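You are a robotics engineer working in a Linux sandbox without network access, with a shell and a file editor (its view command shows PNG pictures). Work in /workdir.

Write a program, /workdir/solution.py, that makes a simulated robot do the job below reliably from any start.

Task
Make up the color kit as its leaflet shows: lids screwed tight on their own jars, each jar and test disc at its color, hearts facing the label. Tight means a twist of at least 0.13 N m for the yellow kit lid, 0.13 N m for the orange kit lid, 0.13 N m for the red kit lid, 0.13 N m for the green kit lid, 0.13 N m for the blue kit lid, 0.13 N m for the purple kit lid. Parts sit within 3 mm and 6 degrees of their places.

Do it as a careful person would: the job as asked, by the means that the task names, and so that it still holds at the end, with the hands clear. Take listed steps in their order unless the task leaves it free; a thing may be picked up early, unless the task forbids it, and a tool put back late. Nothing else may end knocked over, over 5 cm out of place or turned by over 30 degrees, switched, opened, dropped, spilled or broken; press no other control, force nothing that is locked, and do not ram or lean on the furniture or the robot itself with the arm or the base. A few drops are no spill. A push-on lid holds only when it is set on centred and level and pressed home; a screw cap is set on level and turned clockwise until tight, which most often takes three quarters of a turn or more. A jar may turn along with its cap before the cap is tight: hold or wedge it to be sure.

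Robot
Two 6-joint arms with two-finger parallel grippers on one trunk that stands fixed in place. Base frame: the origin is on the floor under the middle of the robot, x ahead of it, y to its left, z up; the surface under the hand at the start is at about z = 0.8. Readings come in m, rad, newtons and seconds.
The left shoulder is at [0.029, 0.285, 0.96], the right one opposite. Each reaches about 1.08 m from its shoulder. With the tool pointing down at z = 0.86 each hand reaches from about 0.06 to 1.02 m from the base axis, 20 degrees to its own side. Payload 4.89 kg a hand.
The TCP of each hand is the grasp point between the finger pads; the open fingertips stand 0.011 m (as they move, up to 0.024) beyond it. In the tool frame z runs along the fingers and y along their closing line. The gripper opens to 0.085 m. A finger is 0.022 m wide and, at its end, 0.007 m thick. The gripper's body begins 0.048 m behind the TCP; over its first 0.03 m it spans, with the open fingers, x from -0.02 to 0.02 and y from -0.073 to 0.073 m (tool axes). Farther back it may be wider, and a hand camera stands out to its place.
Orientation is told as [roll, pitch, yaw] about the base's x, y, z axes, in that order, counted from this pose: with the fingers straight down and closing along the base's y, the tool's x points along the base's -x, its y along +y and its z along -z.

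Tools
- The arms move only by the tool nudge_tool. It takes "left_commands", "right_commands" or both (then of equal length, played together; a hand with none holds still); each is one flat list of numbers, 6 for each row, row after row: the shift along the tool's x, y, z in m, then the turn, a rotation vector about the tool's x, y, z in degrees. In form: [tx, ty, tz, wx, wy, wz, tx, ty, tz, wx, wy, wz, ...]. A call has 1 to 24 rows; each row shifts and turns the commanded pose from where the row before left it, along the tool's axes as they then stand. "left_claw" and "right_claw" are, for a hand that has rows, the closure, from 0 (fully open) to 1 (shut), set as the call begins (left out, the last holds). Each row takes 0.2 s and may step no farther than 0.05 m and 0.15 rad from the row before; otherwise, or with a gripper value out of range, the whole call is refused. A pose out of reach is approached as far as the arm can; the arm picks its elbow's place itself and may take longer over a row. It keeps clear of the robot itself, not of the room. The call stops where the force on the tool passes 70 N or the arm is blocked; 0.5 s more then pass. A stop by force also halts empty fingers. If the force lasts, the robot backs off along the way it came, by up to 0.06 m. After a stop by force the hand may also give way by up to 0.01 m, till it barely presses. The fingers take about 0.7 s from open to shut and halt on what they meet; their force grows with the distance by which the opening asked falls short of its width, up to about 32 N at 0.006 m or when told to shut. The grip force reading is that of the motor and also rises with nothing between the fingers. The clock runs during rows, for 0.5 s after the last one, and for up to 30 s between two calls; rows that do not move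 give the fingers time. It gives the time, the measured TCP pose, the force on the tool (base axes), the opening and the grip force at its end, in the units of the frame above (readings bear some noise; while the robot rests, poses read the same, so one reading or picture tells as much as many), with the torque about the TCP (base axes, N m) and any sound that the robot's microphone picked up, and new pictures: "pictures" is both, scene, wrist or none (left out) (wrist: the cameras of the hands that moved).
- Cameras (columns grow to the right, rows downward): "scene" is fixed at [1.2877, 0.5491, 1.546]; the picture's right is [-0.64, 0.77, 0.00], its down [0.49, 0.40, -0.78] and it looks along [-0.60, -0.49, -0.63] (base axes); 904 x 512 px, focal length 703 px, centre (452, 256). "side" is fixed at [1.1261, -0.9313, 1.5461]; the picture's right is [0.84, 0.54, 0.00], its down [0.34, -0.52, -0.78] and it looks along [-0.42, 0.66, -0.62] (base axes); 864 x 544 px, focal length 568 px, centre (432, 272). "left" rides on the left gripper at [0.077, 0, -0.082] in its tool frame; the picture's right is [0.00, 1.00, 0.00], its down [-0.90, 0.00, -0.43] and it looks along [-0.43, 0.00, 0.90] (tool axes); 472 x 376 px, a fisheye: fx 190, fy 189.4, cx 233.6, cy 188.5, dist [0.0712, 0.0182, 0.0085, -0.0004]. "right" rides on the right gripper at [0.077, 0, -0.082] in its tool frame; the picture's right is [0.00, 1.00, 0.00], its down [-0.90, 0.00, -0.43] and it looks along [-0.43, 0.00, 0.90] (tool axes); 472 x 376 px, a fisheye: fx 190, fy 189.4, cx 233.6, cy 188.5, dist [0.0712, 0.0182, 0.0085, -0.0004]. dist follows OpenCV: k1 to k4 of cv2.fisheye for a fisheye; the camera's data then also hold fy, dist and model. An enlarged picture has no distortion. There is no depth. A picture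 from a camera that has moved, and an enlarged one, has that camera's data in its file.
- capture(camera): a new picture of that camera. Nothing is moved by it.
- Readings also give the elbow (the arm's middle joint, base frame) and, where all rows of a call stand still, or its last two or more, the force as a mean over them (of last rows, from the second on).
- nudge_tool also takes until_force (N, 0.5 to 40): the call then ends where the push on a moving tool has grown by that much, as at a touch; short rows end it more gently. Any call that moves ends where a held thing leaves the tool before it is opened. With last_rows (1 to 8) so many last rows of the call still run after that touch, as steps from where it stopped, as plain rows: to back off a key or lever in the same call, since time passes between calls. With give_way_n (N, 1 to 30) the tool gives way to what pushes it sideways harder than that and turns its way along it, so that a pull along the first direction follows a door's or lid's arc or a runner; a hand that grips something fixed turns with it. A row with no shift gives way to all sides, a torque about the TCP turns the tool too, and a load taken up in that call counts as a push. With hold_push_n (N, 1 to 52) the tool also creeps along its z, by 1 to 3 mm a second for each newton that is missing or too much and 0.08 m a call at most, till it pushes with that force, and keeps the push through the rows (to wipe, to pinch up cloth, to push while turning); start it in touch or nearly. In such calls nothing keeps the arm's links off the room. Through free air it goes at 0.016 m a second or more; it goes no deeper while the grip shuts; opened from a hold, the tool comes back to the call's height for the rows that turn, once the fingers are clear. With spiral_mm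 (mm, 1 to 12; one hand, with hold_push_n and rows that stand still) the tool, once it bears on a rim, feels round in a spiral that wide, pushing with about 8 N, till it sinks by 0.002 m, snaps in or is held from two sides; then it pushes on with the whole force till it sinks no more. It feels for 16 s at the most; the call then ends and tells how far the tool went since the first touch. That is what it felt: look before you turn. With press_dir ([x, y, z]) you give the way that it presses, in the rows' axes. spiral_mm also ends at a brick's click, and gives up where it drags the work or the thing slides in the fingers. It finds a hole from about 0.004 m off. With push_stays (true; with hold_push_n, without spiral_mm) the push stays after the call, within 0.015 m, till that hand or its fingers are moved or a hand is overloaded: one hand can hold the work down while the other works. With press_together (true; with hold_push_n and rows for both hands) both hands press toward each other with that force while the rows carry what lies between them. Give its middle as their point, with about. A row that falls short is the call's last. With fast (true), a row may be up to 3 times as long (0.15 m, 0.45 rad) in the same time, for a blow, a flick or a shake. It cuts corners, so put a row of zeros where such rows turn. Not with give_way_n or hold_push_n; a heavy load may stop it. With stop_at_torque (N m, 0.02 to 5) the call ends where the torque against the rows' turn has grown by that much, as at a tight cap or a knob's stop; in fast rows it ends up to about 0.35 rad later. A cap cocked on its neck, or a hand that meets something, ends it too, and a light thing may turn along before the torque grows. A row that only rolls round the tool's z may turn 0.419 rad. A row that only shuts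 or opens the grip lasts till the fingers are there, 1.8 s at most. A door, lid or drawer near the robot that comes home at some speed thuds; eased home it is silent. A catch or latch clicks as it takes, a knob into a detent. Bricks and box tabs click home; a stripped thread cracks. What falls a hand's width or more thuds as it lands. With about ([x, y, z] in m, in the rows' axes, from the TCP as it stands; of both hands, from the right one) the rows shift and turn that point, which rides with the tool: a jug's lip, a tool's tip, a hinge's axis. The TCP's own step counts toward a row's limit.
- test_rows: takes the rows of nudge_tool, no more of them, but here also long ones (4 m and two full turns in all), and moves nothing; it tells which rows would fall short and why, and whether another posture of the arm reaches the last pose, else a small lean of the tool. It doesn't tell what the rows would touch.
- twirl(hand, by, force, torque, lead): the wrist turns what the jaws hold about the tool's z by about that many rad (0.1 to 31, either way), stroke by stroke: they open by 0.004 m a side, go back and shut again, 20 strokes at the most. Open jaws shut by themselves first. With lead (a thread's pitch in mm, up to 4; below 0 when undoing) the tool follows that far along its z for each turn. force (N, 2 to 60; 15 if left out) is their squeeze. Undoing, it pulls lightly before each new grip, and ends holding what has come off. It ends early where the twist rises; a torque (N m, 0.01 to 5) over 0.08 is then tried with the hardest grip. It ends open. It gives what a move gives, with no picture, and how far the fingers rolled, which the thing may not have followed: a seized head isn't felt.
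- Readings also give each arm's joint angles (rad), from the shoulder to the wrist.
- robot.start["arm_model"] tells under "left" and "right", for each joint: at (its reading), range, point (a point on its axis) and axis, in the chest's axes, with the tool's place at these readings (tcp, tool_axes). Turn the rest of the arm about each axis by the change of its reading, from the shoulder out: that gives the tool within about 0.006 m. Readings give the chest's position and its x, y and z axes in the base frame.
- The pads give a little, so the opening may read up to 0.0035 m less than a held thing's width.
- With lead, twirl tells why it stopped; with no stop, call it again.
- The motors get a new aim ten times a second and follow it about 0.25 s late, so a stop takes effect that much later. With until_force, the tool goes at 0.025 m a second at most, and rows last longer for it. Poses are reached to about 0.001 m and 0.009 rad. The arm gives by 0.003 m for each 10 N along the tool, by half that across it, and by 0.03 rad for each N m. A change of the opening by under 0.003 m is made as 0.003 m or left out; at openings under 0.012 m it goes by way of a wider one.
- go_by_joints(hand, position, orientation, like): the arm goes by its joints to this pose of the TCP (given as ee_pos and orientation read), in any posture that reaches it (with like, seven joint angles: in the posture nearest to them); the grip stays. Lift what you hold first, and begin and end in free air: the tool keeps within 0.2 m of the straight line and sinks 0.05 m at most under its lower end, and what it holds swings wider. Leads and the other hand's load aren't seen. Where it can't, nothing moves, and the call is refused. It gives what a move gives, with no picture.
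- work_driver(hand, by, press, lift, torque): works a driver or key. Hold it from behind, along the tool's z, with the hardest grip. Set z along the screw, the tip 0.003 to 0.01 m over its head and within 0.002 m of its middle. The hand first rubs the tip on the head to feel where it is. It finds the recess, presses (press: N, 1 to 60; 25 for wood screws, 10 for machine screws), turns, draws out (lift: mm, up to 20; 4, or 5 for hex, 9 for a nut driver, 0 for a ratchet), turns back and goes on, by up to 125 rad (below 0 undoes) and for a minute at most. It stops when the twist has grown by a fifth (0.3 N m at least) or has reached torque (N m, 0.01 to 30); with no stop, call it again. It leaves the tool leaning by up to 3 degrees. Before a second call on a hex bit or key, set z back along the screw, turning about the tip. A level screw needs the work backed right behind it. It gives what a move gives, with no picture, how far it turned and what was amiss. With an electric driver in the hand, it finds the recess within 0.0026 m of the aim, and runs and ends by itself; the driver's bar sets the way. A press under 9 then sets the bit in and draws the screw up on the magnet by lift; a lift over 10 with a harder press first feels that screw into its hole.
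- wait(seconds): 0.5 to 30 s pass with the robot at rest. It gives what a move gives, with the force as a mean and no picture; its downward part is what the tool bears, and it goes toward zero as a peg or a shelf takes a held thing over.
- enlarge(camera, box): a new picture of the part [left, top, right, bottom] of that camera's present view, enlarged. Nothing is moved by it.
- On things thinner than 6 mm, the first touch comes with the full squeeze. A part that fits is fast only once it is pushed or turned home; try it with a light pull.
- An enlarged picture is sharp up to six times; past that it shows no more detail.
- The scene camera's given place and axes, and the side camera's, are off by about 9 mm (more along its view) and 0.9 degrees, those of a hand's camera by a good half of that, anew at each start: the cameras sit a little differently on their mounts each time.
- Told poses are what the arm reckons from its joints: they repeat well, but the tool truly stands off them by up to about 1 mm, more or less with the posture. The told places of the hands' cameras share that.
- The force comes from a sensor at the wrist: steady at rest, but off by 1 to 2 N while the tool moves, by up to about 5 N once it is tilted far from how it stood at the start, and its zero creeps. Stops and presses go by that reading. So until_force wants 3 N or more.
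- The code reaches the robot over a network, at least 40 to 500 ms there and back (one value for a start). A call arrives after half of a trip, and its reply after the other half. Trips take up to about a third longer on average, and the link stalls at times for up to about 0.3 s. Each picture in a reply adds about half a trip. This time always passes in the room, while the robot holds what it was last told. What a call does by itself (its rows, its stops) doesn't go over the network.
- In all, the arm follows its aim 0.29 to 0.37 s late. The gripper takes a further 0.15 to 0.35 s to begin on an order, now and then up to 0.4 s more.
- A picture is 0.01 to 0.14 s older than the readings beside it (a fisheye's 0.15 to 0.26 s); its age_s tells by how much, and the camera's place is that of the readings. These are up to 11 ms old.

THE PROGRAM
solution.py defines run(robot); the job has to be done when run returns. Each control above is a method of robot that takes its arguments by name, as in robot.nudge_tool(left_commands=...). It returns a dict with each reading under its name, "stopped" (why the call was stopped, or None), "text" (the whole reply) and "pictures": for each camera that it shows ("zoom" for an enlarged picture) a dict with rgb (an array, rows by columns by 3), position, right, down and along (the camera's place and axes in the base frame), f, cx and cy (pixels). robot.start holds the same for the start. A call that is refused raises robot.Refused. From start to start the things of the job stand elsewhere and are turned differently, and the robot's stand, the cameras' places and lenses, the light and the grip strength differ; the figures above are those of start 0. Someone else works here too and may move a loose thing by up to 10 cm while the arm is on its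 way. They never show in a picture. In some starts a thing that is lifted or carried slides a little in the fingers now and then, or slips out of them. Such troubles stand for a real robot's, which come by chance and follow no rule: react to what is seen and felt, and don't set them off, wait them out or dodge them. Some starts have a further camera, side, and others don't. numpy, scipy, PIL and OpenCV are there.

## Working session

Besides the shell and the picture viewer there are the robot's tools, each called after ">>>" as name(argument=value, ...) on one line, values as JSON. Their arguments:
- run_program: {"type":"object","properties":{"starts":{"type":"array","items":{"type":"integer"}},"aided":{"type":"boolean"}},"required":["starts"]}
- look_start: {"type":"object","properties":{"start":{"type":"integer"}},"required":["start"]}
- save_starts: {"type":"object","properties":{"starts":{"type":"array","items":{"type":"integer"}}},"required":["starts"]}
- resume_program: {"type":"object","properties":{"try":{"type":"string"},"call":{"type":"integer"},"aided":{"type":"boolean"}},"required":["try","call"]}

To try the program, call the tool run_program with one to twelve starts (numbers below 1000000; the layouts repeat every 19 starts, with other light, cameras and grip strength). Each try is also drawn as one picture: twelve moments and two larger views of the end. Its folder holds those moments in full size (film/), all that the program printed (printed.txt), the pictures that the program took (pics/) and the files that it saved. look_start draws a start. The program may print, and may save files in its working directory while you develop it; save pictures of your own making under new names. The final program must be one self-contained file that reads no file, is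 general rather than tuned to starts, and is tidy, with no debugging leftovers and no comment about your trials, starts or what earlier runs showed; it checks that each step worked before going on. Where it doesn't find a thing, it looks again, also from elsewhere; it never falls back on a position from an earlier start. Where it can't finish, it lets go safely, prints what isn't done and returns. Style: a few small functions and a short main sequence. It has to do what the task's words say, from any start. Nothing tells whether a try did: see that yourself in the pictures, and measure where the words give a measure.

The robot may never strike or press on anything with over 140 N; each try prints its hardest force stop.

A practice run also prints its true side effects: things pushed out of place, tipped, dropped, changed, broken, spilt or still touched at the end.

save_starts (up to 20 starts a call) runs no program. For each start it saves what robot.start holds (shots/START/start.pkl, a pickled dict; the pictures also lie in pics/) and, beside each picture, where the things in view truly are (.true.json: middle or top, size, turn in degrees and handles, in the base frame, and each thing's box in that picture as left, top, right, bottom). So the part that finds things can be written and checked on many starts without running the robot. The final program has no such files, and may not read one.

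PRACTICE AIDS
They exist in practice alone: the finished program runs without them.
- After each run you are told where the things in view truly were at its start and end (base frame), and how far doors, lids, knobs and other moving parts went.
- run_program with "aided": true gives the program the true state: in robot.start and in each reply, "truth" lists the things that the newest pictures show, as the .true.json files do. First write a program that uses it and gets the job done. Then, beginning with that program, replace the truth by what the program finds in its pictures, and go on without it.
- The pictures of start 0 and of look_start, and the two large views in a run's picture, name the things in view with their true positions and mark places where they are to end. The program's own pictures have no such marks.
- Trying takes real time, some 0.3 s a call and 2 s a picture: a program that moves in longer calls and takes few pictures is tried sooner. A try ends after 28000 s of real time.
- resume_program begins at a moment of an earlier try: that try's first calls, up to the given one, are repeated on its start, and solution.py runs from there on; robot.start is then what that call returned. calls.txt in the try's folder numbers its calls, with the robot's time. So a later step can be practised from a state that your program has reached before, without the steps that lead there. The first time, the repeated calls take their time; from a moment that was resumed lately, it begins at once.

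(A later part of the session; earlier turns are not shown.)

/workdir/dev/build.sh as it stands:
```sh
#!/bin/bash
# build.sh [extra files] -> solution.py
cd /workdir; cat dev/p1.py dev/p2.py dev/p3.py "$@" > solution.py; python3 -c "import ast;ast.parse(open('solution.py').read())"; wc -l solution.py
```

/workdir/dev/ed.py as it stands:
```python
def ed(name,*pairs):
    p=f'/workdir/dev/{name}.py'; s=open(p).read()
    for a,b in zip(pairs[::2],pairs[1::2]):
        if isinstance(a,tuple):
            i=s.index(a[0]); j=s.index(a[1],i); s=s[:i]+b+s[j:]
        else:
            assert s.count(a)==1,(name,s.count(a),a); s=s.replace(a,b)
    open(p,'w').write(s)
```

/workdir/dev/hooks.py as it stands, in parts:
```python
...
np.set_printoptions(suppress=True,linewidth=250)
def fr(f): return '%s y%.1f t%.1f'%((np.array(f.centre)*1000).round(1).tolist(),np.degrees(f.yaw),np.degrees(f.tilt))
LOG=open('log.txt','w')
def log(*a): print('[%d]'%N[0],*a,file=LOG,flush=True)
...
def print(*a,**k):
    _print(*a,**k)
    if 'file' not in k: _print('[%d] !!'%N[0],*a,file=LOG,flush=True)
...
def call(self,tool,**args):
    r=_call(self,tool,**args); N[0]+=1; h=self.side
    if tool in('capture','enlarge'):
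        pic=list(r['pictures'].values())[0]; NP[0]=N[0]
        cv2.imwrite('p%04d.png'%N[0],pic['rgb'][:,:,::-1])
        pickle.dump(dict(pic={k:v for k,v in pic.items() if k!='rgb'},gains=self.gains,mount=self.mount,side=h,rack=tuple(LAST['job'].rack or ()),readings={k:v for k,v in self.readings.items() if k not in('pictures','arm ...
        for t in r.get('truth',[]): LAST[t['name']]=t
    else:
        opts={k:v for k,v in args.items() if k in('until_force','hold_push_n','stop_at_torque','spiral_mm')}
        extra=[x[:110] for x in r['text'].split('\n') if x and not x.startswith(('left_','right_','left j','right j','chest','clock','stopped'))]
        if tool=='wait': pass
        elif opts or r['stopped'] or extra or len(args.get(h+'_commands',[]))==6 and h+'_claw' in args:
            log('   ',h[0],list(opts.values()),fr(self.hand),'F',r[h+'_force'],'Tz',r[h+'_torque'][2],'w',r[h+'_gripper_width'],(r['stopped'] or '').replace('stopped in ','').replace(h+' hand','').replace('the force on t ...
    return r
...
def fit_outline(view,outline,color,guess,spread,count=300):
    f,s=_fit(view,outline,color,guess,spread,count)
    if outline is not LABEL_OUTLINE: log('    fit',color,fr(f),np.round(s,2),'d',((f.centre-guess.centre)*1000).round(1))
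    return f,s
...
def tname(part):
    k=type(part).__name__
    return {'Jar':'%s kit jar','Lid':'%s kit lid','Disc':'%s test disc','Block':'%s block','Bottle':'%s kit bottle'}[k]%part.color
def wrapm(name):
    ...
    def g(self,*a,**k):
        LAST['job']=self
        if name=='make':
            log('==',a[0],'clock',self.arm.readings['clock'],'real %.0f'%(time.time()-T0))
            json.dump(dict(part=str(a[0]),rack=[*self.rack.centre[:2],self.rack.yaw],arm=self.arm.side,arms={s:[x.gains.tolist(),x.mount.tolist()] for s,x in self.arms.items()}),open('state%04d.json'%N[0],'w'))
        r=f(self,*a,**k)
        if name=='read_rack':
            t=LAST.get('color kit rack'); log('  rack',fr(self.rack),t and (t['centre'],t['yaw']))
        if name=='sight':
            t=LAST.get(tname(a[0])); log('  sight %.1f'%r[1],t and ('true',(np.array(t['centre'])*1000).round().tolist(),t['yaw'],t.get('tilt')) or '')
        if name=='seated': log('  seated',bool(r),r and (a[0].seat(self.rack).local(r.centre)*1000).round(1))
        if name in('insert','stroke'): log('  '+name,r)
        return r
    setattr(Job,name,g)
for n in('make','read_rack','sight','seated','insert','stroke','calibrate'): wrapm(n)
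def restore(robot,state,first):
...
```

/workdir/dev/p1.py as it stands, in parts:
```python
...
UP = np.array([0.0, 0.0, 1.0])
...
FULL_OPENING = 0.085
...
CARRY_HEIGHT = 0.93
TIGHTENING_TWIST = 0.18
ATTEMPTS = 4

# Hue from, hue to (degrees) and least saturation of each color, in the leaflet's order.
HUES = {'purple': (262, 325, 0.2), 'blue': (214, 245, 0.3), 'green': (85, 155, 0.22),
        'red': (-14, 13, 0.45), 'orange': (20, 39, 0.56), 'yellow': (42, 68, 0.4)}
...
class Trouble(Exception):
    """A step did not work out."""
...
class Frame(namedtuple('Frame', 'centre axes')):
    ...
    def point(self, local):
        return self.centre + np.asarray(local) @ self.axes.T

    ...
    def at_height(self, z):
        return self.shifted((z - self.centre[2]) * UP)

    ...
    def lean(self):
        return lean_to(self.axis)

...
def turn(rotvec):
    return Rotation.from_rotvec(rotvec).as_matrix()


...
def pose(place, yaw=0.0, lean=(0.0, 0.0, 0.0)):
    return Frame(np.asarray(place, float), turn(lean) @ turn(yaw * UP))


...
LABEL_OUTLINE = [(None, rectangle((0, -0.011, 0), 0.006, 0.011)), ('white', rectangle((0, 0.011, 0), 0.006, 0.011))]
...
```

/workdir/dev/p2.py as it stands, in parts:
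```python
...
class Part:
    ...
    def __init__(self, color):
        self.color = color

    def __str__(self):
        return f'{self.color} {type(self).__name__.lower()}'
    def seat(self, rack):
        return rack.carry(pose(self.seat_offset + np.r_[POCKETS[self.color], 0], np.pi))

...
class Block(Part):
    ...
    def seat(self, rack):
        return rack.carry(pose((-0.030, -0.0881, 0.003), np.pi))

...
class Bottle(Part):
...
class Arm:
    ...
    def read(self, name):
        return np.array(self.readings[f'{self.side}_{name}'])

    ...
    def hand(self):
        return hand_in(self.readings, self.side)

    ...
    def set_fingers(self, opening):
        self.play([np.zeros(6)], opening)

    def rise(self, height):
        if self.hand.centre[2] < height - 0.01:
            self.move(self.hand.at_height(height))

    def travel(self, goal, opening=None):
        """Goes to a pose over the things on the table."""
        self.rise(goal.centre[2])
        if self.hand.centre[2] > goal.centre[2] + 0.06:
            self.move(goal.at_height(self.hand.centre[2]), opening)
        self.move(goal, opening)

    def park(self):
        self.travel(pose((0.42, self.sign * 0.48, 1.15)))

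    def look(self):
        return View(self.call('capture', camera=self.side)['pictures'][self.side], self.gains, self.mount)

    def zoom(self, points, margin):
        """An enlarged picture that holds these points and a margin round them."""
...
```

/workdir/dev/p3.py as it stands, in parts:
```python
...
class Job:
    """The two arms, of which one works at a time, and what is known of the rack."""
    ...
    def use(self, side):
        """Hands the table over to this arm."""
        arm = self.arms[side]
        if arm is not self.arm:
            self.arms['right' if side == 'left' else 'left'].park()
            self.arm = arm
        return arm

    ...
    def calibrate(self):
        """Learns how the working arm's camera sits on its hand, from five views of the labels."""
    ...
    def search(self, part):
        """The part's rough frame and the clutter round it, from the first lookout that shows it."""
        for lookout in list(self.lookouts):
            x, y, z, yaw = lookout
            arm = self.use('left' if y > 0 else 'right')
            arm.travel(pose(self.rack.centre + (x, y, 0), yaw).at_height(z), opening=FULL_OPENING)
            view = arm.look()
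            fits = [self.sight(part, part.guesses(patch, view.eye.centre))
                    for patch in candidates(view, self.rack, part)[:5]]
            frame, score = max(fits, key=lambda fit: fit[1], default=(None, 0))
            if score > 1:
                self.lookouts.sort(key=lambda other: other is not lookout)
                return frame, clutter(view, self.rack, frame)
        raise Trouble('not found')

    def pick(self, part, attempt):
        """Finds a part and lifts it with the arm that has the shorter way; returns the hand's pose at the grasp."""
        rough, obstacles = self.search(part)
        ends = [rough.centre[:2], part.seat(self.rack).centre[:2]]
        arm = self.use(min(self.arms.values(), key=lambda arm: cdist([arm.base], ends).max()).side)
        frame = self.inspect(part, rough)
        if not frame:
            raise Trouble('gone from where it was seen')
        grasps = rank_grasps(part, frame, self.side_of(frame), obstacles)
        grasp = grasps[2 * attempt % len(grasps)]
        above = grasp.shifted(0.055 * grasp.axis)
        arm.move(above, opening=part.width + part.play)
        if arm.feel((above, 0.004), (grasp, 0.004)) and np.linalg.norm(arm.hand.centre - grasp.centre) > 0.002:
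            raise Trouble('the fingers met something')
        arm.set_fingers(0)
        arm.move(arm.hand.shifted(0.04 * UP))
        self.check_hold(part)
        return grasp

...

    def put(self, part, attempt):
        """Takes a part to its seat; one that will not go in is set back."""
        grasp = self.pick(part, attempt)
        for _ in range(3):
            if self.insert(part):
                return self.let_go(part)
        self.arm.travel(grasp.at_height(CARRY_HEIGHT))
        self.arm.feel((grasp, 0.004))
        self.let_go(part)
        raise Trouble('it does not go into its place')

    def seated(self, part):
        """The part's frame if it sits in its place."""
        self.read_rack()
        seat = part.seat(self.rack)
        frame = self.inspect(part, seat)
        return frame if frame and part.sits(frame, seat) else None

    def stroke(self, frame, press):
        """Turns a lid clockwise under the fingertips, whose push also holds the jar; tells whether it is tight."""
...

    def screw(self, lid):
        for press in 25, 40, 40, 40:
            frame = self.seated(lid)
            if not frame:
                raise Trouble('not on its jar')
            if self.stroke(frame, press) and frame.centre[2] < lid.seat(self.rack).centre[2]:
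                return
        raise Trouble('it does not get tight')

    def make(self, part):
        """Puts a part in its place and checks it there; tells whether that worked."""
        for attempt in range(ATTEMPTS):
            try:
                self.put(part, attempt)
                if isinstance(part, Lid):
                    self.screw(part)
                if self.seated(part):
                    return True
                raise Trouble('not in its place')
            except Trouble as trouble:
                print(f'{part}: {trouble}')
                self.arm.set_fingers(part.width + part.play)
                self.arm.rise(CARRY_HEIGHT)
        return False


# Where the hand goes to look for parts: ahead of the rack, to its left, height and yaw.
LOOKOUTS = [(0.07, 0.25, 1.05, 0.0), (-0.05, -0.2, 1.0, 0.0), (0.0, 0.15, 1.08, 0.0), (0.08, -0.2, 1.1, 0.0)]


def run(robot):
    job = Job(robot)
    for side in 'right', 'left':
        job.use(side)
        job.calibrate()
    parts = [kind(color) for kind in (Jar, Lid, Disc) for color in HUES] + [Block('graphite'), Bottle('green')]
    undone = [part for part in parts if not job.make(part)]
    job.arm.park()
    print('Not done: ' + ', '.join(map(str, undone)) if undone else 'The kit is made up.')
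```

```bash
cd /workdir; grep -v "\[4\]" runs/016_start0/log.txt | cut -c1-170; grep -o "sound[^|]*" runs/016_start0/calls.txt | head
```

```text
[111] start jar -52.0 lid None None
[115]     r [40] [604.6, 24.1, 865.2] y85.9 t0.3 F [-4.1, -5.1, 38.3] Tz -0.02 w 0.0265  
[116]     r [40, 0.1] [604.8, 24.4, 866.8] y86.5 t0.0 F [-2.9, -1.6, 6.4] Tz 0.03 w 0.0213 row 2 (): the torque grew by the amount  
[117] (-1, 3, 0.1) jar -52.0 lid None None
[121]     r [40] [605.1, 24.7, 865.5] y85.4 t0.1 F [-7.5, -3.8, 40.6] Tz -0.02 w 0.024  
[122]     r [40, 0.13] [605.3, 25.0, 866.6] y86.1 t0.0 F [-2.3, -1.4, 6.5] Tz 0.01 w 0.022 row 2 (): the torque grew by the amount  
[123] (-1, 3, 0.13) jar -51.0 lid None None
[127]     r [40] [603.8, 25.0, 865.7] y85.3 t0.4 F [-7.0, -3.8, 39.5] Tz 0.02 w 0.0175  
[128]     r [40, 0.18] [604.5, 25.1, 867.1] y78.3 t0.3 F [-1.8, -0.2, 5.9] Tz -0.01 w 0.0147 row 2 (): the torque grew by the amount  
[129] (1, 18, 0.18) jar -58.0 lid None None
[133]     r [40] [604.7, 23.9, 865.4] y85.2 t0.4 F [-6.8, -3.5, 40.4] Tz 0.0 w 0.0245  
[134]     r [40, 0.18] [605.7, 24.9, 866.8] y84.1 t0.3 F [-0.8, -0.9, 5.9] Tz -0.04 w 0.022 row 2 (): the torque grew by the amount  
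[135] (1, 6, 0.18) jar -62.0 lid None None
[139]     r [40] [605.1, 24.5, 865.4] y85.2 t0.5 F [-4.1, -2.9, 38.4] Tz -0.02 w 0.0225  
[140]     r [40, 0.22] [605.3, 24.4, 866.3] y82.9 t0.4 F [-1.3, -0.2, 6.4] Tz -0.04 w 0.0208 row 3 (): the torque grew by the amount  
[141] (1, 6, 0.22) jar -65.0 lid None None
[145]     r [40] [605.1, 23.8, 865.1] y85.5 t0.4 F [-4.9, -3.3, 38.2] Tz 0.0 w 0.0267  
[146]     r [40, 0.26] [604.6, 24.2, 866.6] y83.8 t0.3 F [-3.8, 0.1, 6.4] Tz -0.01 w 0.0213 row 2 (): the torque grew by the amount  
[147] (1, 6, 0.26) jar -68.0 lid None None
[151]     r [40] [604.4, 24.6, 865.6] y85.5 t0.2 F [-7.0, -3.5, 39.3] Tz 0.0 w 0.0227  
[152]     r [40, 0.13] [606.3, 24.9, 866.3] y86.4 t0.4 F [-1.2, -1.2, 4.8] Tz 0.02 w 0.022 row 2 (): the torque grew by the amount  
[153] (-1, 3, 0.13) jar -68.0 lid None None
[157]     r [40] [604.7, 24.8, 865.6] y85.5 t0.3 F [-6.9, -3.2, 40.5] Tz 0.01 w 0.0232  
[158]     r [40, 0.16] [603.7, 25.0, 866.7] y86.6 t0.3 F [-4.2, -0.9, 9.3] Tz 0.03 w 0.0155 row 2 (): the torque grew by the amount  
[159] (-1, 3, 0.16) jar -68.0 lid None None
[163]     r [40] [606.0, 24.5, 865.4] y85.3 t0.1 F [-3.8, -3.6, 38.3] Tz 0.0 w 0.0232  
[164]     r [40, 0.2] [606.3, 24.5, 866.6] y86.5 t0.2 F [-2.0, -2.0, 7.1] Tz 0.04 w 0.0215 row 3 (): the torque grew by the amount  
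[165] (-1, 3, 0.2) jar -69.0 lid None None
[169]     r [40] [605.1, 24.5, 865.6] y85.2 t0.3 F [-6.0, -3.5, 39.8] Tz 0.01 w 0.0232  
[170]     r [40, 0.24] [605.5, 24.6, 866.8] y87.3 t0.1 F [-2.5, -1.6, 6.7] Tz 0.03 w 0.022 row 3 (): the torque grew by the amount  
[171] (-1, 3, 0.24) jar -68.0 lid None None
```

```bash
cd /workdir/dev; python3 - <<'E'
from ed import ed
ed('p1',"TIGHTENING_TWIST = 0.18\n","TIGHTENING_TWIST = 0.2\n",
'''ATTEMPTS = 4
''','''ATTEMPTS = 3

# Where a hand goes to look for parts: ahead of the rack, to its left, and the height.
LOOKOUTS = [(0.07, 0.25, 1.05), (0.0, 0.15, 1.08), (-0.05, -0.2, 1.0), (0.08, -0.21, 1.1)]
''')
ed('p2','''        self.color = color

    def __str__''','''        self.color, self.grasps, self.done = color, 0, False

    def __str__''')
ed('p3',('''        for lookout in list(self.lookouts):''','''            view = arm.look()'''),'''        for x, y, z in list(self.lookouts):
            arm = self.use('left' if y > 0 else 'right')
            arm.travel(pose(self.rack.centre + (x, y, 0)).at_height(z), opening=FULL_OPENING)
''',
"key=lambda other: other is not lookout","key=lambda other: abs(other[1] - y)",
"def pick(self, part, attempt):","def pick(self, part):",
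"        grasp = grasps[2 * attempt % len(grasps)]\n","        grasp = grasps[2 * part.grasps % len(grasps)]\n        part.grasps += 1\n",
"def put(self, part, attempt):","def put(self, part):",
"self.pick(part, attempt)","self.pick(part)")
s=open('p3.py').read(); s=s[:s.index('    def screw(')]+'''    def screw(self, lid):
        """Screws a lid down until two strokes in a row end at the tightening twist."""
        stops = 0
        for press in 25, 40, 40, 40, 40, 40:
            frame = self.seated(lid)
            if not frame:
                raise Trouble('not on its jar')
            stops = stops + 1 if self.stroke(frame, press) else 0
            if stops > 1 and frame.centre[2] < lid.seat(self.rack).centre[2] - 0.001:
                return
        raise Trouble('it does not get tight')

    def make(self, part):
        """Puts a part in its place and checks it there, trying again where a step fails."""
        for _ in range(ATTEMPTS):
            try:
                if not (part.grasps and self.seated(part)):
                    self.put(part)
                if isinstance(part, Lid):
                    self.screw(part)
                if not self.seated(part):
                    raise Trouble('not in its place')
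                part.done = True
                return
            except Trouble as trouble:
                print(f'{part}: {trouble}')
                self.arm.set_fingers(part.width + part.play)
                self.arm.rise(CARRY_HEIGHT)

    def make_all(self, parts):
        """Makes the parts that are not done, then checks all again but the jars, for which their lids vouch."""
        for part in parts:
            lacks_jar = isinstance(part, Lid) and not any(
                isinstance(jar, Jar) and jar.color == part.color and jar.done for jar in parts)
            if not part.done and not lacks_jar:
                self.make(part)
        for part in parts:
            part.done = part.done and (isinstance(part, Jar) or bool(self.seated(part)))


def run(robot):
    job = Job(robot)
    parts = [kind(color) for kind in (Jar, Lid, Disc) for color in HUES] + [Block('graphite'), Bottle('green')]
    try:
        for side in 'right', 'left':
            job.use(side)
            job.calibrate()
        for _ in range(2):
            if not all(part.done for part in parts):
                job.make_all(parts)
        job.arm.park()
    except (Trouble, robot.Refused) as trouble:
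        print(trouble)
    undone = ', '.join(str(part) for part in parts if not part.done)
    print(f'Not done: {undone}.' if undone else 'The kit is made up.')
'''
open('p3.py','w').write(s)
h=open('hooks.py').read()
h=h.replace("def fr(f): return '%s y%.1f t%.1f'%((np.array(f.centre)*1000).round(1).tolist(),np.degrees(f.yaw),np.degrees(f.tilt))",
"def fr(f): return '%s y%.1f t%.1f'%((np.array(f.centre)*1000).round(1).tolist(),np.degrees(f.yaw),np.degrees(f.tilt))\ndef rl(f): return 'roll %.1f lean %.1f'%tuple(np.degrees(f.lean@turn(f.yaw*UP))[:2])")
h=h.replace("log('  sight %.1f'%r[1],t and","log('  sight %.1f'%r[1],fr(r[0]),rl(r[0]) if isinstance(a[0],Disc) else '',t and")
h=h.replace("    if outline is not LABEL_OUTLINE: log(","    if 0: log(")
h=h.replace("for t in r.get('truth',[]): LAST[t['name']]=t","for k in [k for k in LAST if k!='job']: del LAST[k]\n        for t in r.get('truth',[]): LAST[t['name']]=t")
h=h.replace("log('  seated',bool(r)","log('  seated',a[0],bool(r)")
h=h.replace("        if name in('insert','stroke'): log('  '+name,r)\n","""        if name in('insert','stroke'): log('  '+name,r)
        if name in('pick','insert') and isinstance(a[0],Disc) and LAST.get('color kit rack') or name=='pick' and isinstance(a[0],Disc) and tname(a[0]) in LAST:
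            self.arm.zoom(self.arm.hand.point((0,0,-0.027)),0.04); t=LAST.get(tname(a[0])); log('  DISC after',name,t and ((np.array(t['centre'])*1000).round().tolist(),t['yaw'],t['tilt']))
""")
h=h.replace("'stroke','calibrate')","'stroke','calibrate','pick')")
open('hooks.py','w').write(h)
E
./build.sh dev/hooks.py
```

```text
933 solution.py
```

>>> run_program(starts=[1,4,5,7], aided=true)

```text
start 1: the program ran to its end; ended at 2491 s after 1367 calls; force stops 0; side effects: none; picture: runs/017_start1/film.png
truly, at the start (base frame, m): color kit rack middle [0.631, -0.024, 0.813], turned -92.0 degrees; yellow kit jar middle [0.638, 0.229, 0.82], turned -92.0 degrees; yellow test disc middle [0.633, -0.307, 0.826], turned -92.0 degrees; orange kit jar middle [0.704, 0.155, 0.82], turned -92.0 degrees; orange test disc middle [0.693, -0.309, 0.826], turned -92.0 degrees; red kit jar middle [0.692, 0.311, 0.82], turned -126.0 degrees; red test disc middle [0.636, -0.197, 0.826], turned -92.0 degrees; green kit jar middle [0.75, 0.279, 0.819], turned 109.0 degrees; green test disc middle [0.695, -0.254, 0.826], turned -92.0 degrees; blue kit jar middle [0.597, 0.163, 0.82], turned 139.0 degrees; blue test disc middle [0.696, -0.199, 0.826], turned -92.0 degrees; purple kit jar middle [0.706, 0.227, 0.82], turned -92.0 degrees; purple test disc middle [0.635, -0.252, 0.826], turned -92.0 degrees; green kit bottle middle [0.68, -0.373, 0.834], turned -92.0 degrees; graphite block middle [0.58, -0.374, 0.812], turned -89.0 degrees; yellow kit lid middle [0.545, -0.177, 0.811], turned 163.0 degrees
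truly, at the end (base frame, m): color kit rack middle [0.652, -0.011, 0.813], turned -98.0 degrees; yellow kit jar middle [0.717, 0.064, 0.828], turned -103.0 degrees; yellow test disc middle [0.679, 0.068, 0.827], turned -97.0 degrees; orange kit jar middle [0.71, 0.009, 0.828], turned -86.0 degrees; orange test disc middle [0.671, 0.013, 0.827], turned -97.0 degrees; red kit jar middle [0.702, -0.046, 0.828], turned -140.0 degrees; red test disc middle [0.665, -0.04, 0.827], turned -98.0 degrees; green kit jar middle [0.639, 0.075, 0.828], turned 127.0 degrees; green test disc middle [0.6, 0.079, 0.827], turned -97.0 degrees; blue kit jar middle [0.632, 0.02, 0.828], turned 127.0 degrees; blue test disc middle [0.593, 0.026, 0.827], turned -99.0 degrees; purple kit jar middle [0.624, -0.036, 0.828], turned -84.0 degrees; purple test disc middle [0.585, -0.032, 0.827], turned -97.0 degrees; green kit bottle middle [0.687, -0.105, 0.839], turned 88.0 degrees; graphite block middle [0.611, -0.095, 0.824], turned -97.0 degrees; yellow kit lid middle [0.717, 0.064, 0.839], turned 49.0 degrees
orange jar: not in the fingers
blue disc: it does not go into its place
green bottle: not in its place
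green bottle: not in its place
green bottle: not in its place
green disc: not found
green disc: not found
green disc: not found
orange disc: not found
orange disc: not found
orange disc: not in the fingers
green bottle: not in its place
green bottle: not in its place
green bottle: not in its place
Not done: purple disc, green disc, orange disc, green bottle.

start 4: the program ran to its end; ended at 2787 s after 1541 calls; force stops 0; side effects: none; picture: runs/017_start4/film.png
truly, at the start (base frame, m): color kit rack middle [0.499, 0.054, 0.813], turned -86.0 degrees; yellow kit jar middle [0.477, 0.303, 0.82], turned -90.0 degrees; yellow test disc middle [0.488, -0.233, 0.826], turned -90.0 degrees; orange kit jar middle [0.566, 0.218, 0.82], turned -146.0 degrees; orange test disc middle [0.548, -0.233, 0.826], turned -90.0 degrees; red kit jar middle [0.488, 0.411, 0.82], turned -143.0 degrees; red test disc middle [0.488, -0.123, 0.826], turned -90.0 degrees; green kit jar middle [0.581, 0.387, 0.82], turned -94.0 degrees; green test disc middle [0.548, -0.178, 0.826], turned -90.0 degrees; blue kit jar middle [0.477, 0.231, 0.82], turned -90.0 degrees; blue test disc middle [0.548, -0.123, 0.826], turned -90.0 degrees; purple kit jar middle [0.545, 0.303, 0.82], turned -90.0 degrees; purple test disc middle [0.488, -0.178, 0.826], turned -90.0 degrees; green kit bottle middle [0.579, -0.308, 0.834], turned 28.0 degrees; graphite block middle [0.496, -0.306, 0.812], turned 81.0 degrees; yellow kit lid middle [0.374, -0.113, 0.811], turned -160.0 degrees
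truly, at the end (base frame, m): color kit rack middle [0.501, 0.046, 0.813], turned -88.0 degrees; yellow kit jar middle [0.553, 0.131, 0.828], turned 157.0 degrees; yellow test disc middle [0.516, 0.132, 0.827], turned -88.0 degrees; orange kit jar middle [0.555, 0.076, 0.828], turned -157.0 degrees; orange test disc middle [0.517, 0.076, 0.827], turned -88.0 degrees; red kit jar middle [0.557, 0.02, 0.828], turned -146.0 degrees; red test disc middle [0.524, -0.117, 0.821], turned -78.0 degrees; green kit jar middle [0.474, 0.13, 0.828], turned -77.0 degrees; green test disc middle [0.566, -0.157, 0.826], turned -91.0 degrees; blue kit jar middle [0.476, 0.074, 0.828], turned -70.0 degrees; blue test disc middle [0.437, 0.074, 0.827], turned -90.0 degrees; purple kit jar middle [0.478, 0.018, 0.828], turned -67.0 degrees; purple test disc middle [0.439, 0.015, 0.827], turned -88.0 degrees; green kit bottle middle [0.634, -0.259, 0.814], turned -161.0 degrees; graphite block middle [0.563, -0.21, 0.826], turned 64.0 degrees; yellow kit lid middle [0.553, 0.131, 0.839], turned -96.0 degrees
green lid: not on its jar
yellow lid: not on its jar
green disc: not found
green disc: not found
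green disc: not found
red disc: it does not go into its place
red disc: not found
red disc: not found
orange disc: the fingers met something
graphite block: not in the fingers
graphite block: not found
graphite block: not found
green bottle: not found
green bottle: not found
green bottle: not found
purple disc: not found
purple disc: not found
purple disc: not found
green disc: not found
green disc: not found
green disc: not found
red disc: not found
red disc: not found
red disc: not found
graphite block: not found
graphite block: not found
graphite block: not found
green bottle: not found
green bottle: not found
green bottle: not found
Not done: purple disc, green disc, red disc, graphite block, green bottle.

start 5: the program ran to its end; ended at 2012 s after 1322 calls; force stops 0; side effects: none; picture: runs/017_start5/film.png
truly, at the start (base frame, m): color kit rack middle [0.546, 0.003, 0.813], turned -90.0 degrees; yellow kit jar middle [0.544, 0.256, 0.82], turned -90.0 degrees; yellow test disc middle [0.559, -0.28, 0.826], turned -90.0 degrees; orange kit jar middle [0.627, 0.163, 0.82], turned 45.0 degrees; orange test disc middle [0.619, -0.28, 0.826], turned -90.0 degrees; red kit jar middle [0.529, 0.331, 0.82], turned 147.0 degrees; red test disc middle [0.558, -0.17, 0.826], turned -90.0 degrees; green kit jar middle [0.613, 0.393, 0.818], turned -75.0 degrees; green test disc middle [0.619, -0.225, 0.826], turned -90.0 degrees; blue kit jar middle [0.552, 0.163, 0.82], turned -39.0 degrees; blue test disc middle [0.618, -0.17, 0.826], turned -90.0 degrees; purple kit jar middle [0.617, 0.297, 0.82], turned -73.0 degrees; purple test disc middle [0.559, -0.225, 0.826], turned -90.0 degrees; green kit bottle middle [0.507, -0.223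, 0.834], turned 160.0 degrees; graphite block middle [0.509, -0.35, 0.812], turned -87.0 degrees; yellow kit lid middle [0.454, -0.16, 0.811], turned 2.0 degrees
truly, at the end (base frame, m): color kit rack middle [0.56, 0.013, 0.813], turned -95.0 degrees; yellow kit jar middle [0.622, 0.092, 0.828], turned -62.0 degrees; yellow test disc middle [0.586, 0.095, 0.827], turned -97.0 degrees; orange kit jar middle [0.617, 0.036, 0.828], turned -5.0 degrees; orange test disc middle [0.578, 0.041, 0.827], turned -97.0 degrees; red kit jar middle [0.612, -0.019, 0.828], turned 155.0 degrees; red test disc middle [0.573, -0.015, 0.827], turned -96.0 degrees; green kit jar middle [0.544, 0.099, 0.828], turned -141.0 degrees; green test disc middle [0.505, 0.104, 0.827], turned -96.0 degrees; blue kit jar middle [0.538, 0.043, 0.828], turned -118.0 degrees; blue test disc middle [0.5, 0.048, 0.827], turned -97.0 degrees; purple kit jar middle [0.533, -0.012, 0.828], turned -85.0 degrees; purple test disc middle [0.494, -0.01, 0.827], turned -94.0 degrees; green kit bottle middle [0.6, -0.078, 0.839], turned -168.0 degrees; graphite block middle [0.522, -0.071, 0.824], turned -95.0 degrees; yellow kit lid middle [0.622, 0.092, 0.839], turned 174.0 degrees
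green lid: not on its jar
green disc: not in its place
green disc: not found
green disc: not found
green bottle: not in its place
purple disc: not found
purple disc: not found
purple disc: not found
green disc: not found
green disc: not found
green disc: not found
red disc: not found
red disc: not found
red disc: not found
Not done: purple disc, green disc, red disc.

start 7: the program ran to its end; ended at 2613 s after 1427 calls; force stops 0; side effects: none; picture: runs/017_start7/film.png
truly, at the start (base frame, m): color kit rack middle [0.617, -0.055, 0.813], turned 176.0 degrees; yellow kit jar middle [0.627, 0.203, 0.82], turned -90.0 degrees; yellow test disc middle [0.638, -0.333, 0.826], turned -90.0 degrees; orange kit jar middle [0.695, 0.131, 0.82], turned -90.0 degrees; orange test disc middle [0.698, -0.333, 0.826], turned -90.0 degrees; red kit jar middle [0.665, 0.343, 0.818], turned -58.0 degrees; red test disc middle [0.638, -0.223, 0.826], turned -90.0 degrees; green kit jar middle [0.738, 0.27, 0.819], turned -67.0 degrees; green test disc middle [0.698, -0.278, 0.826], turned -90.0 degrees; blue kit jar middle [0.627, 0.131, 0.82], turned -90.0 degrees; blue test disc middle [0.698, -0.223, 0.826], turned -90.0 degrees; purple kit jar middle [0.695, 0.203, 0.82], turned -90.0 degrees; purple test disc middle [0.638, -0.278, 0.826], turned -90.0 degrees; green kit bottle middle [0.654, -0.401, 0.834], turned -112.0 degrees; graphite block middle [0.587, -0.402, 0.812], turned -87.0 degrees; yellow kit lid middle [0.561, -0.22, 0.811], turned -113.0 degrees
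truly, at the end (base frame, m): color kit rack middle [0.623, -0.044, 0.813], turned 175.0 degrees; yellow kit jar middle [0.703, -0.106, 0.828], turned 173.0 degrees; yellow test disc middle [0.704, -0.068, 0.827], turned 176.0 degrees; orange kit jar middle [0.647, -0.101, 0.828], turned -91.0 degrees; orange test disc middle [0.648, -0.065, 0.827], turned 174.0 degrees; red kit jar middle [0.591, -0.096, 0.828], turned 151.0 degrees; red test disc middle [0.595, -0.059, 0.827], turned 176.0 degrees; green kit jar middle [0.709, -0.028, 0.828], turned -161.0 degrees; green test disc middle [0.714, 0.011, 0.827], turned 175.0 degrees; blue kit jar middle [0.654, -0.022, 0.828], turned 169.0 degrees; blue test disc middle [0.655, 0.014, 0.827], turned 174.0 degrees; purple kit jar middle [0.598, -0.017, 0.828], turned 162.0 degrees; purple test disc middle [0.6, 0.019, 0.827], turned 174.0 degrees; green kit bottle middle [0.531, -0.084, 0.839], turned -165.0 degrees; graphite block middle [0.538, -0.007, 0.824], turned 175.0 degrees; yellow kit lid middle [0.703, -0.106, 0.839], turned -32.0 degrees
purple lid: not on its jar
orange lid: not on its jar
orange lid: not on its jar
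orange lid: not on its jar
blue disc: it does not go into its place
green disc: not in its place
green disc: not found
green disc: not found
orange disc: not in its place
orange disc: not found
yellow disc: not in its place
yellow disc: not found
green bottle: not in its place
orange lid: not on its jar
green disc: not found
green disc: not in its place
green disc: not found
orange disc: not in its place
orange disc: not found
Not done: green disc.
```

```bash
cd /workdir; for s in 1 4 5 7; do echo "--- $s"; grep "==" runs/017_start$s/log.txt | awk '{printf "%s%s%s %s/%s; ",$1,$3,$4,$6,$8}'; echo; done; grep -h "DISC after\|seated .* disc" runs/017_start5/log.txt | cut -c1-120 | head -40
```

```text
--- 1
[32]purplejar 53.6/101; [66]bluejar 129.3/354; [91]greenjar 168.7/441; [116]redjar 208.2/534; [148]orangejar 260.7/666; [199]yellowjar 357.8/945; [233]purplelid 445.8/1262; [300]bluelid 583.0/1682; [365]greenlid 698.5/1978; [422]redlid 819.5/2365; [486]orangelid 938.6/2674; [554]yellowlid 1078.9/3108; [609]purpledisc 1181.9/3379; [644]bluedisc 1238.6/3502; [718]greendisc 1370.7/3865; [748]reddisc 1420.8/4000; [777]orangedisc 1468.2/4132; [816]yellowdisc 1548.6/4426; [843]graphiteblock 1595.2/4554; [868]greenbottle 1639.7/4649; [1022]greendisc 1910.2/5423; [1115]orangedisc 2050.5/5682; [1213]greenbottle 2213.4/5982; 
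--- 4
[32]purplejar 55.9/104; [56]bluejar 97.1/198; [91]greenjar 187.4/512; [116]redjar 229.8/606; [140]orangejar 270.7/690; [165]yellowjar 312.0/778; [207]purplelid 392.8/1033; [274]bluelid 532.9/1423; [341]greenlid 673.7/1857; [445]redlid 871.9/2386; [509]orangelid 992.8/2669; [577]yellowlid 1134.8/3078; [653]purpledisc 1294.4/3531; [688]bluedisc 1353.7/3657; [714]greendisc 1399.0/3759; [789]reddisc 1514.3/3964; [897]orangedisc 1743.5/4736; [947]yellowdisc 1828.2/4923; [974]graphiteblock 1876.2/5046; [1036]greenbottle 1982.4/5220; [1134]purpledisc 2130.1/5444; [1214]greendisc 2262.9/5665; [1286]reddisc 2375.5/5873; [1382]graphiteblock 2528.7/6149; [1446]greenbottle 2640.5/6315; 
--- 5
[32]purplejar 46.9/93; [56]bluejar 81.3/180; [81]greenjar 115.8/262; [108]redjar 169.9/458; [132]orangejar 203.6/540; [157]yellowjar 237.2/614; [199]purplelid 329.4/970; [274]bluelid 451.0/1309; [339]greenlid 554.4/1597; [443]redlid 725.2/2111; [509]orangelid 848.0/2520; [578]yellowlid 954.7/2808; [639]purpledisc 1067.3/3180; [675]bluedisc 1117.2/3300; [704]greendisc 1174.0/3547; [796]reddisc 1291.7/3790; [825]orangedisc 1333.6/3893; [853]yellowdisc 1372.6/3988; [878]graphiteblock 1409.3/4083; [901]greenbottle 1446.1/4164; [995]purpledisc 1579.6/4611; [1071]greendisc 1683.1/4812; [1167]reddisc 1807.5/5071; [1253]orangedisc 1928.0/5285; [1263]greenbottle 1939.5/5306; 
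--- 7
[32]purplejar 54.7/101; [56]bluejar 95.4/192; [81]greenjar 135.6/282; [106]redjar 176.2/372; [130]orangejar 217.8/465; [155]yellowjar 258.0/554; [189]purplelid 347.3/866; [263]bluelid 483.6/1182; [328]greenlid 603.8/1471; [385]redlid 718.8/1782; [453]orangelid 864.9/2216; [600]yellowlid 1134.7/2872; [664]purpledisc 1260.7/3190; [689]bluedisc 1306.5/3296; [773]greendisc 1493.6/3842; [880]reddisc 1694.7/4370; [909]orangedisc 1746.7/4496; [980]yellowdisc 1856.6/4733; [1044]graphiteblock 1983.4/5088; [1071]greenbottle 2033.2/5179; [1165]orangelid 2188.2/5453; [1232]greendisc 2317.7/5759; [1306]orangedisc 2428.7/5978; [1356]yellowdisc 2503.8/6115; 
[662]   DISC after pick ([567.0, -213.0, 866.0], -89.0, 4)
[668]   DISC after insert ([489.0, -14.0, 828.0], -93.0, 4)
[675]   seated purple disc True [-1.7  2.4 -0.9]
[689]   DISC after pick ([629.0, -158.0, 866.0], -89.0, 6)
[697]   DISC after insert ([495.0, 43.0, 827.0], -93.0, 7)
[704]   seated blue disc True [-0.1 -0.8 -0.7]
[720]   DISC after pick ([634.0, -206.0, 866.0], -90.0, 7)
[726]   DISC after insert ([500.0, 100.0, 827.0], -94.0, 7)
[733]   seated green disc False None
[739]   seated green disc False None
[768]   seated green disc False None
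[812]   DISC after pick ([575.0, -150.0, 866.0], -91.0, 9)
[818]   DISC after insert ([572.0, -17.0, 827.0], -94.0, 9)
[825]   seated red disc True [-0.6 -1.7  0.1]
[840]   DISC after pick ([634.0, -261.0, 867.0], -91.0, 7)
[846]   DISC after insert ([576.0, 38.0, 827.0], -94.0, 8)
[853]   seated orange disc True [-0.9 -1.6 -0. ]
[865]   DISC after pick ([576.0, -260.0, 866.0], -90.0, 9)
[871]   DISC after insert ([581.0, 95.0, 828.0], -94.0, 9)
[878]   seated yellow disc True [-2.1  1.5 -0.4]
[965]   seated purple disc False None
[970]   seated blue disc True [ 0.4 -0.5 -0.4]
[975]   seated red disc False None
[980]   seated orange disc False None
[985]   seated yellow disc True [-3.1  1.8 -0.5]
[999]   seated purple disc False None
[1023]   seated purple disc False None
[1050]   seated purple disc False None
[1076]   seated green disc False None
[1107]   seated green disc False None
[1139]   seated green disc False None
[1172]   seated red disc False None
[1201]   seated red disc False None
[1229]   seated red disc False None
[1258]   seated orange disc True [ 0.1 -1.6 -0.1]
[1263]   seated orange disc True [-0.1 -1.5 -0.2]
[1300]   seated blue disc True [-0.1 -0.5 -0.8]
[1305]   seated orange disc True [-0.1 -1.5 -0.1]
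[1310]   seated yellow disc True [-2.9  1.3 -0.5]
```

View /workdir/runs/017_start4/film.png

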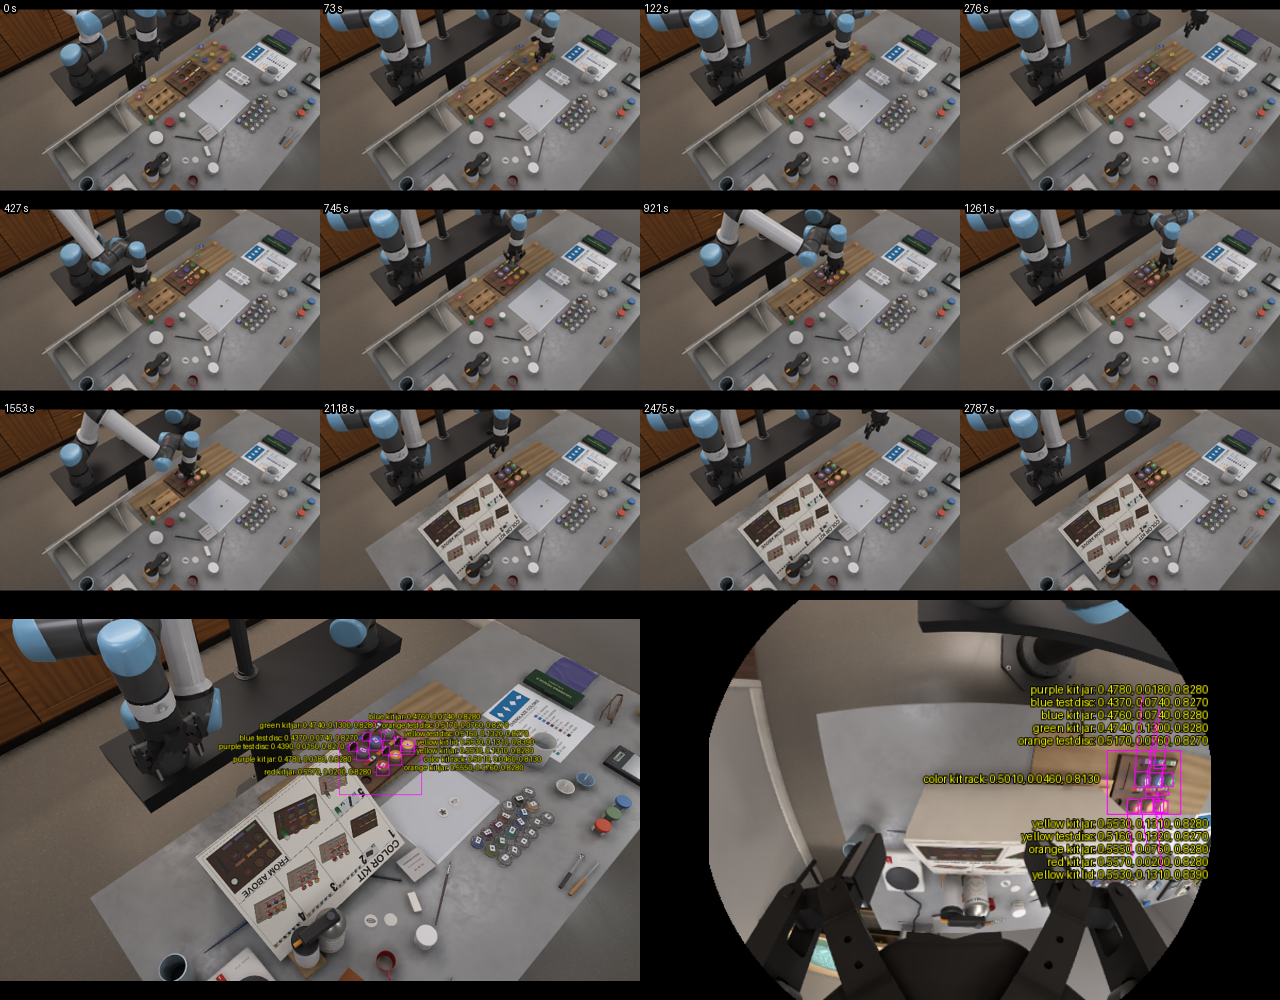

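```bash
cd /workdir; awk -F'[][]' '$2>=974 && $2<=1000' runs/017_start4/log.txt | cut -c1-200; ls runs/017_start4/film; sed -n '975,992p' runs/017_start4/calls.txt | cut -c1-150
```

```text
[974]   sight 1.8 [517.5, 131.7, 827.2] y-177.6 t5.8 roll 5.8 lean 1.0 ('true', [516.0, 132.0, 827.0], -88.0, 8)
[974]   seated yellow disc True [-1.1 -1.2  0.2]
[974] == graphite block clock 1876.2 real 5046
[975]     r [] [470.8, 128.4, 1000.2] y1.5 t0.1 F [-0.4, 0.9, -0.2] Tz 0.02 w 0.0704  ['hardest press of base, trunk or arm so far: 67 N', 'stops so far: 1']
[976]     r [] [452.0, -154.1, 999.6] y-0.0 t0.2 F [-0.5, 0.2, -0.3] Tz 0.04 w 0.0851  ['hardest press of base, trunk or arm so far: 67 N', 'stops so far: 1']
[978]   sight 0.9 [503.4, -286.0, 810.1] y-11.1 t0.1  ('true', [502.0, -285.0, 812.0], 79.0, 0)
[979]     r [] [452.1, -153.8, 1099.7] y-0.0 t0.2 F [-0.6, 0.1, -0.2] Tz 0.02 w 0.0851  ['hardest press of base, trunk or arm so far: 67 N', 'stops so far: 1']
[980]     r [] [582.0, -164.1, 1100.1] y0.1 t0.3 F [-0.7, -0.2, 0.5] Tz 0.05 w 0.0851  ['hardest press of base, trunk or arm so far: 67 N', 'stops so far: 1']
[982]   sight 1.0 [502.3, -284.6, 814.0] y-11.0 t0.0  ('true', [502.0, -285.0, 812.0], 79.0, 0)
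[983]   sight 0.4 [700.4, -330.9, 811.1] y-60.6 t1.1  ('true', [502.0, -285.0, 812.0], 79.0, 0)
[984]     r [] [501.9, -239.4, 1100.4] y-90.2 t0.5 F [-0.7, 0.5, 0.7] Tz 0.02 w 0.0704  ['hardest press of base, trunk or arm so far: 67 N', 'stops so far: 1']
[985]     r [] [501.5, -239.1, 898.9] y-90.2 t0.2 F [-0.3, -0.8, -0.5] Tz 0.04 w 0.0704  ['hardest press of base, trunk or arm so far: 67 N', 'stops so far: 1']
[986]   sight 1.1 [502.5, -284.5, 813.1] y-11.0 t0.1  ('true', [502.0, -285.0, 812.0], 79.0, 0)
[987]     r [] [537.3, -281.3, 890.0] y-10.6 t16.6 F [-0.5, 0.0, -1.7] Tz 0.02 w 0.0268  ['hardest press of base, trunk or arm so far: 67 N', 'stops so far: 1']
[988]     r [4] [521.9, -285.1, 838.0] y-11.2 t17.1 F [0.2, -0.7, -0.2] Tz 0.03 w 0.0268  ['hardest press of base, trunk or arm so far: 67 N', 'stops so far: 1']
[989]     r [] [521.9, -285.0, 838.0] y-11.2 t17.1 F [-0.1, -0.5, -0.1] Tz 0.02 w 0.0124  ['hardest press of base, trunk or arm so far: 67 N', 'stops so far: 1']
[990]     r [] [521.9, -285.5, 878.0] y-11.2 t16.8 F [-0.3, 0.1, -1.1] Tz 0.01 w 0.0124  ['hardest press of base, trunk or arm so far: 67 N', 'stops so far: 1']
[991]     r [] [521.6, -285.1, 929.8] y-11.1 t16.9 F [-0.6, -1.5, -2.9] Tz -0.09 w 0.0124  ['hardest press of base, trunk or arm so far: 67 N', 'stops so far: 1']
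[992]     r [] [531.3, -73.6, 929.7] y-3.8 t6.9 F [-0.9, 0.7, -0.2] Tz 0.05 w 0.0 row 6 (): the held thing left the tool;  ['hardest press of base, trunk or arm so far: 67 N', 'stops so far: 1']
[993]     r [] [538.0, 75.4, 929.7] y1.4 t0.2 F [-1.1, 0.2, -0.1] Tz 0.03 w 0.0  ['hardest press of base, trunk or arm so far: 67 N', 'stops so far: 1']
[994]   rack [501.4, 45.8, 821.0] y1.6 t0.0 ([0.501, 0.046, 0.813], -88.0)
[995]     r [] [492.6, -40.1, 888.9] y1.7 t16.6 F [-1.3, 0.5, -0.6] Tz 0.05 w 0.0  ['hardest press of base, trunk or arm so far: 67 N', 'stops so far: 1']
[995] !! graphite block: not in the fingers
[996]     r [] [492.7, -39.9, 888.9] y1.7 t16.6 F [-1.2, 0.5, -0.6] Tz 0.04 w 0.0268  ['hardest press of base, trunk or arm so far: 67 N', 'stops so far: 1']
[997]     r [] [492.6, -40.2, 930.2] y1.7 t16.6 F [-0.3, -0.2, -1.0] Tz 0.03 w 0.0268  ['hardest press of base, trunk or arm so far: 67 N', 'stops so far: 1']
[998]     r [] [537.8, 75.0, 929.9] y1.7 t0.3 F [-1.0, 0.1, -0.5] Tz 0.04 w 0.0268  ['hardest press of base, trunk or arm so far: 67 N', 'stops so far: 1']
[999]   rack [501.5, 45.8, 821.0] y1.6 t0.0 ([0.501, 0.046, 0.813], -88.0)
[1000]     r [] [473.7, -88.3, 908.2] y90.1 t0.1 F [-0.7, 0.4, -0.5] Tz 0.05 w 0.0704  ['hardest press of base, trunk or arm so far: 67 N', 'stops so far: 1']
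00_0s.png
01_73s.png
02_122s.png
03_276s.png
04_427s.png
05_745s.png
06_921s.png
07_1261s.png
08_1553s.png
09_2118s.png
10_2475s.png
11_2787s.png
975 1879.0 s nudge_tool
976 1881.6 s nudge_tool
977 1882.0 s capture
978 1882.7 s enlarge
979 1884.9 s nudge_tool
980 1886.7 s nudge_tool
981 1887.0 s capture
982 1887.7 s enlarge
983 1888.5 s enlarge
984 1891.4 s nudge_tool
985 1893.5 s nudge_tool
986 1893.9 s enlarge
987 1896.7 s nudge_tool
988 1900.7 s nudge_tool
989 1902.3 s nudge_tool
990 1903.7 s nudge_tool
991 1905.3 s nudge_tool
992 1907.3 s nudge_tool
```

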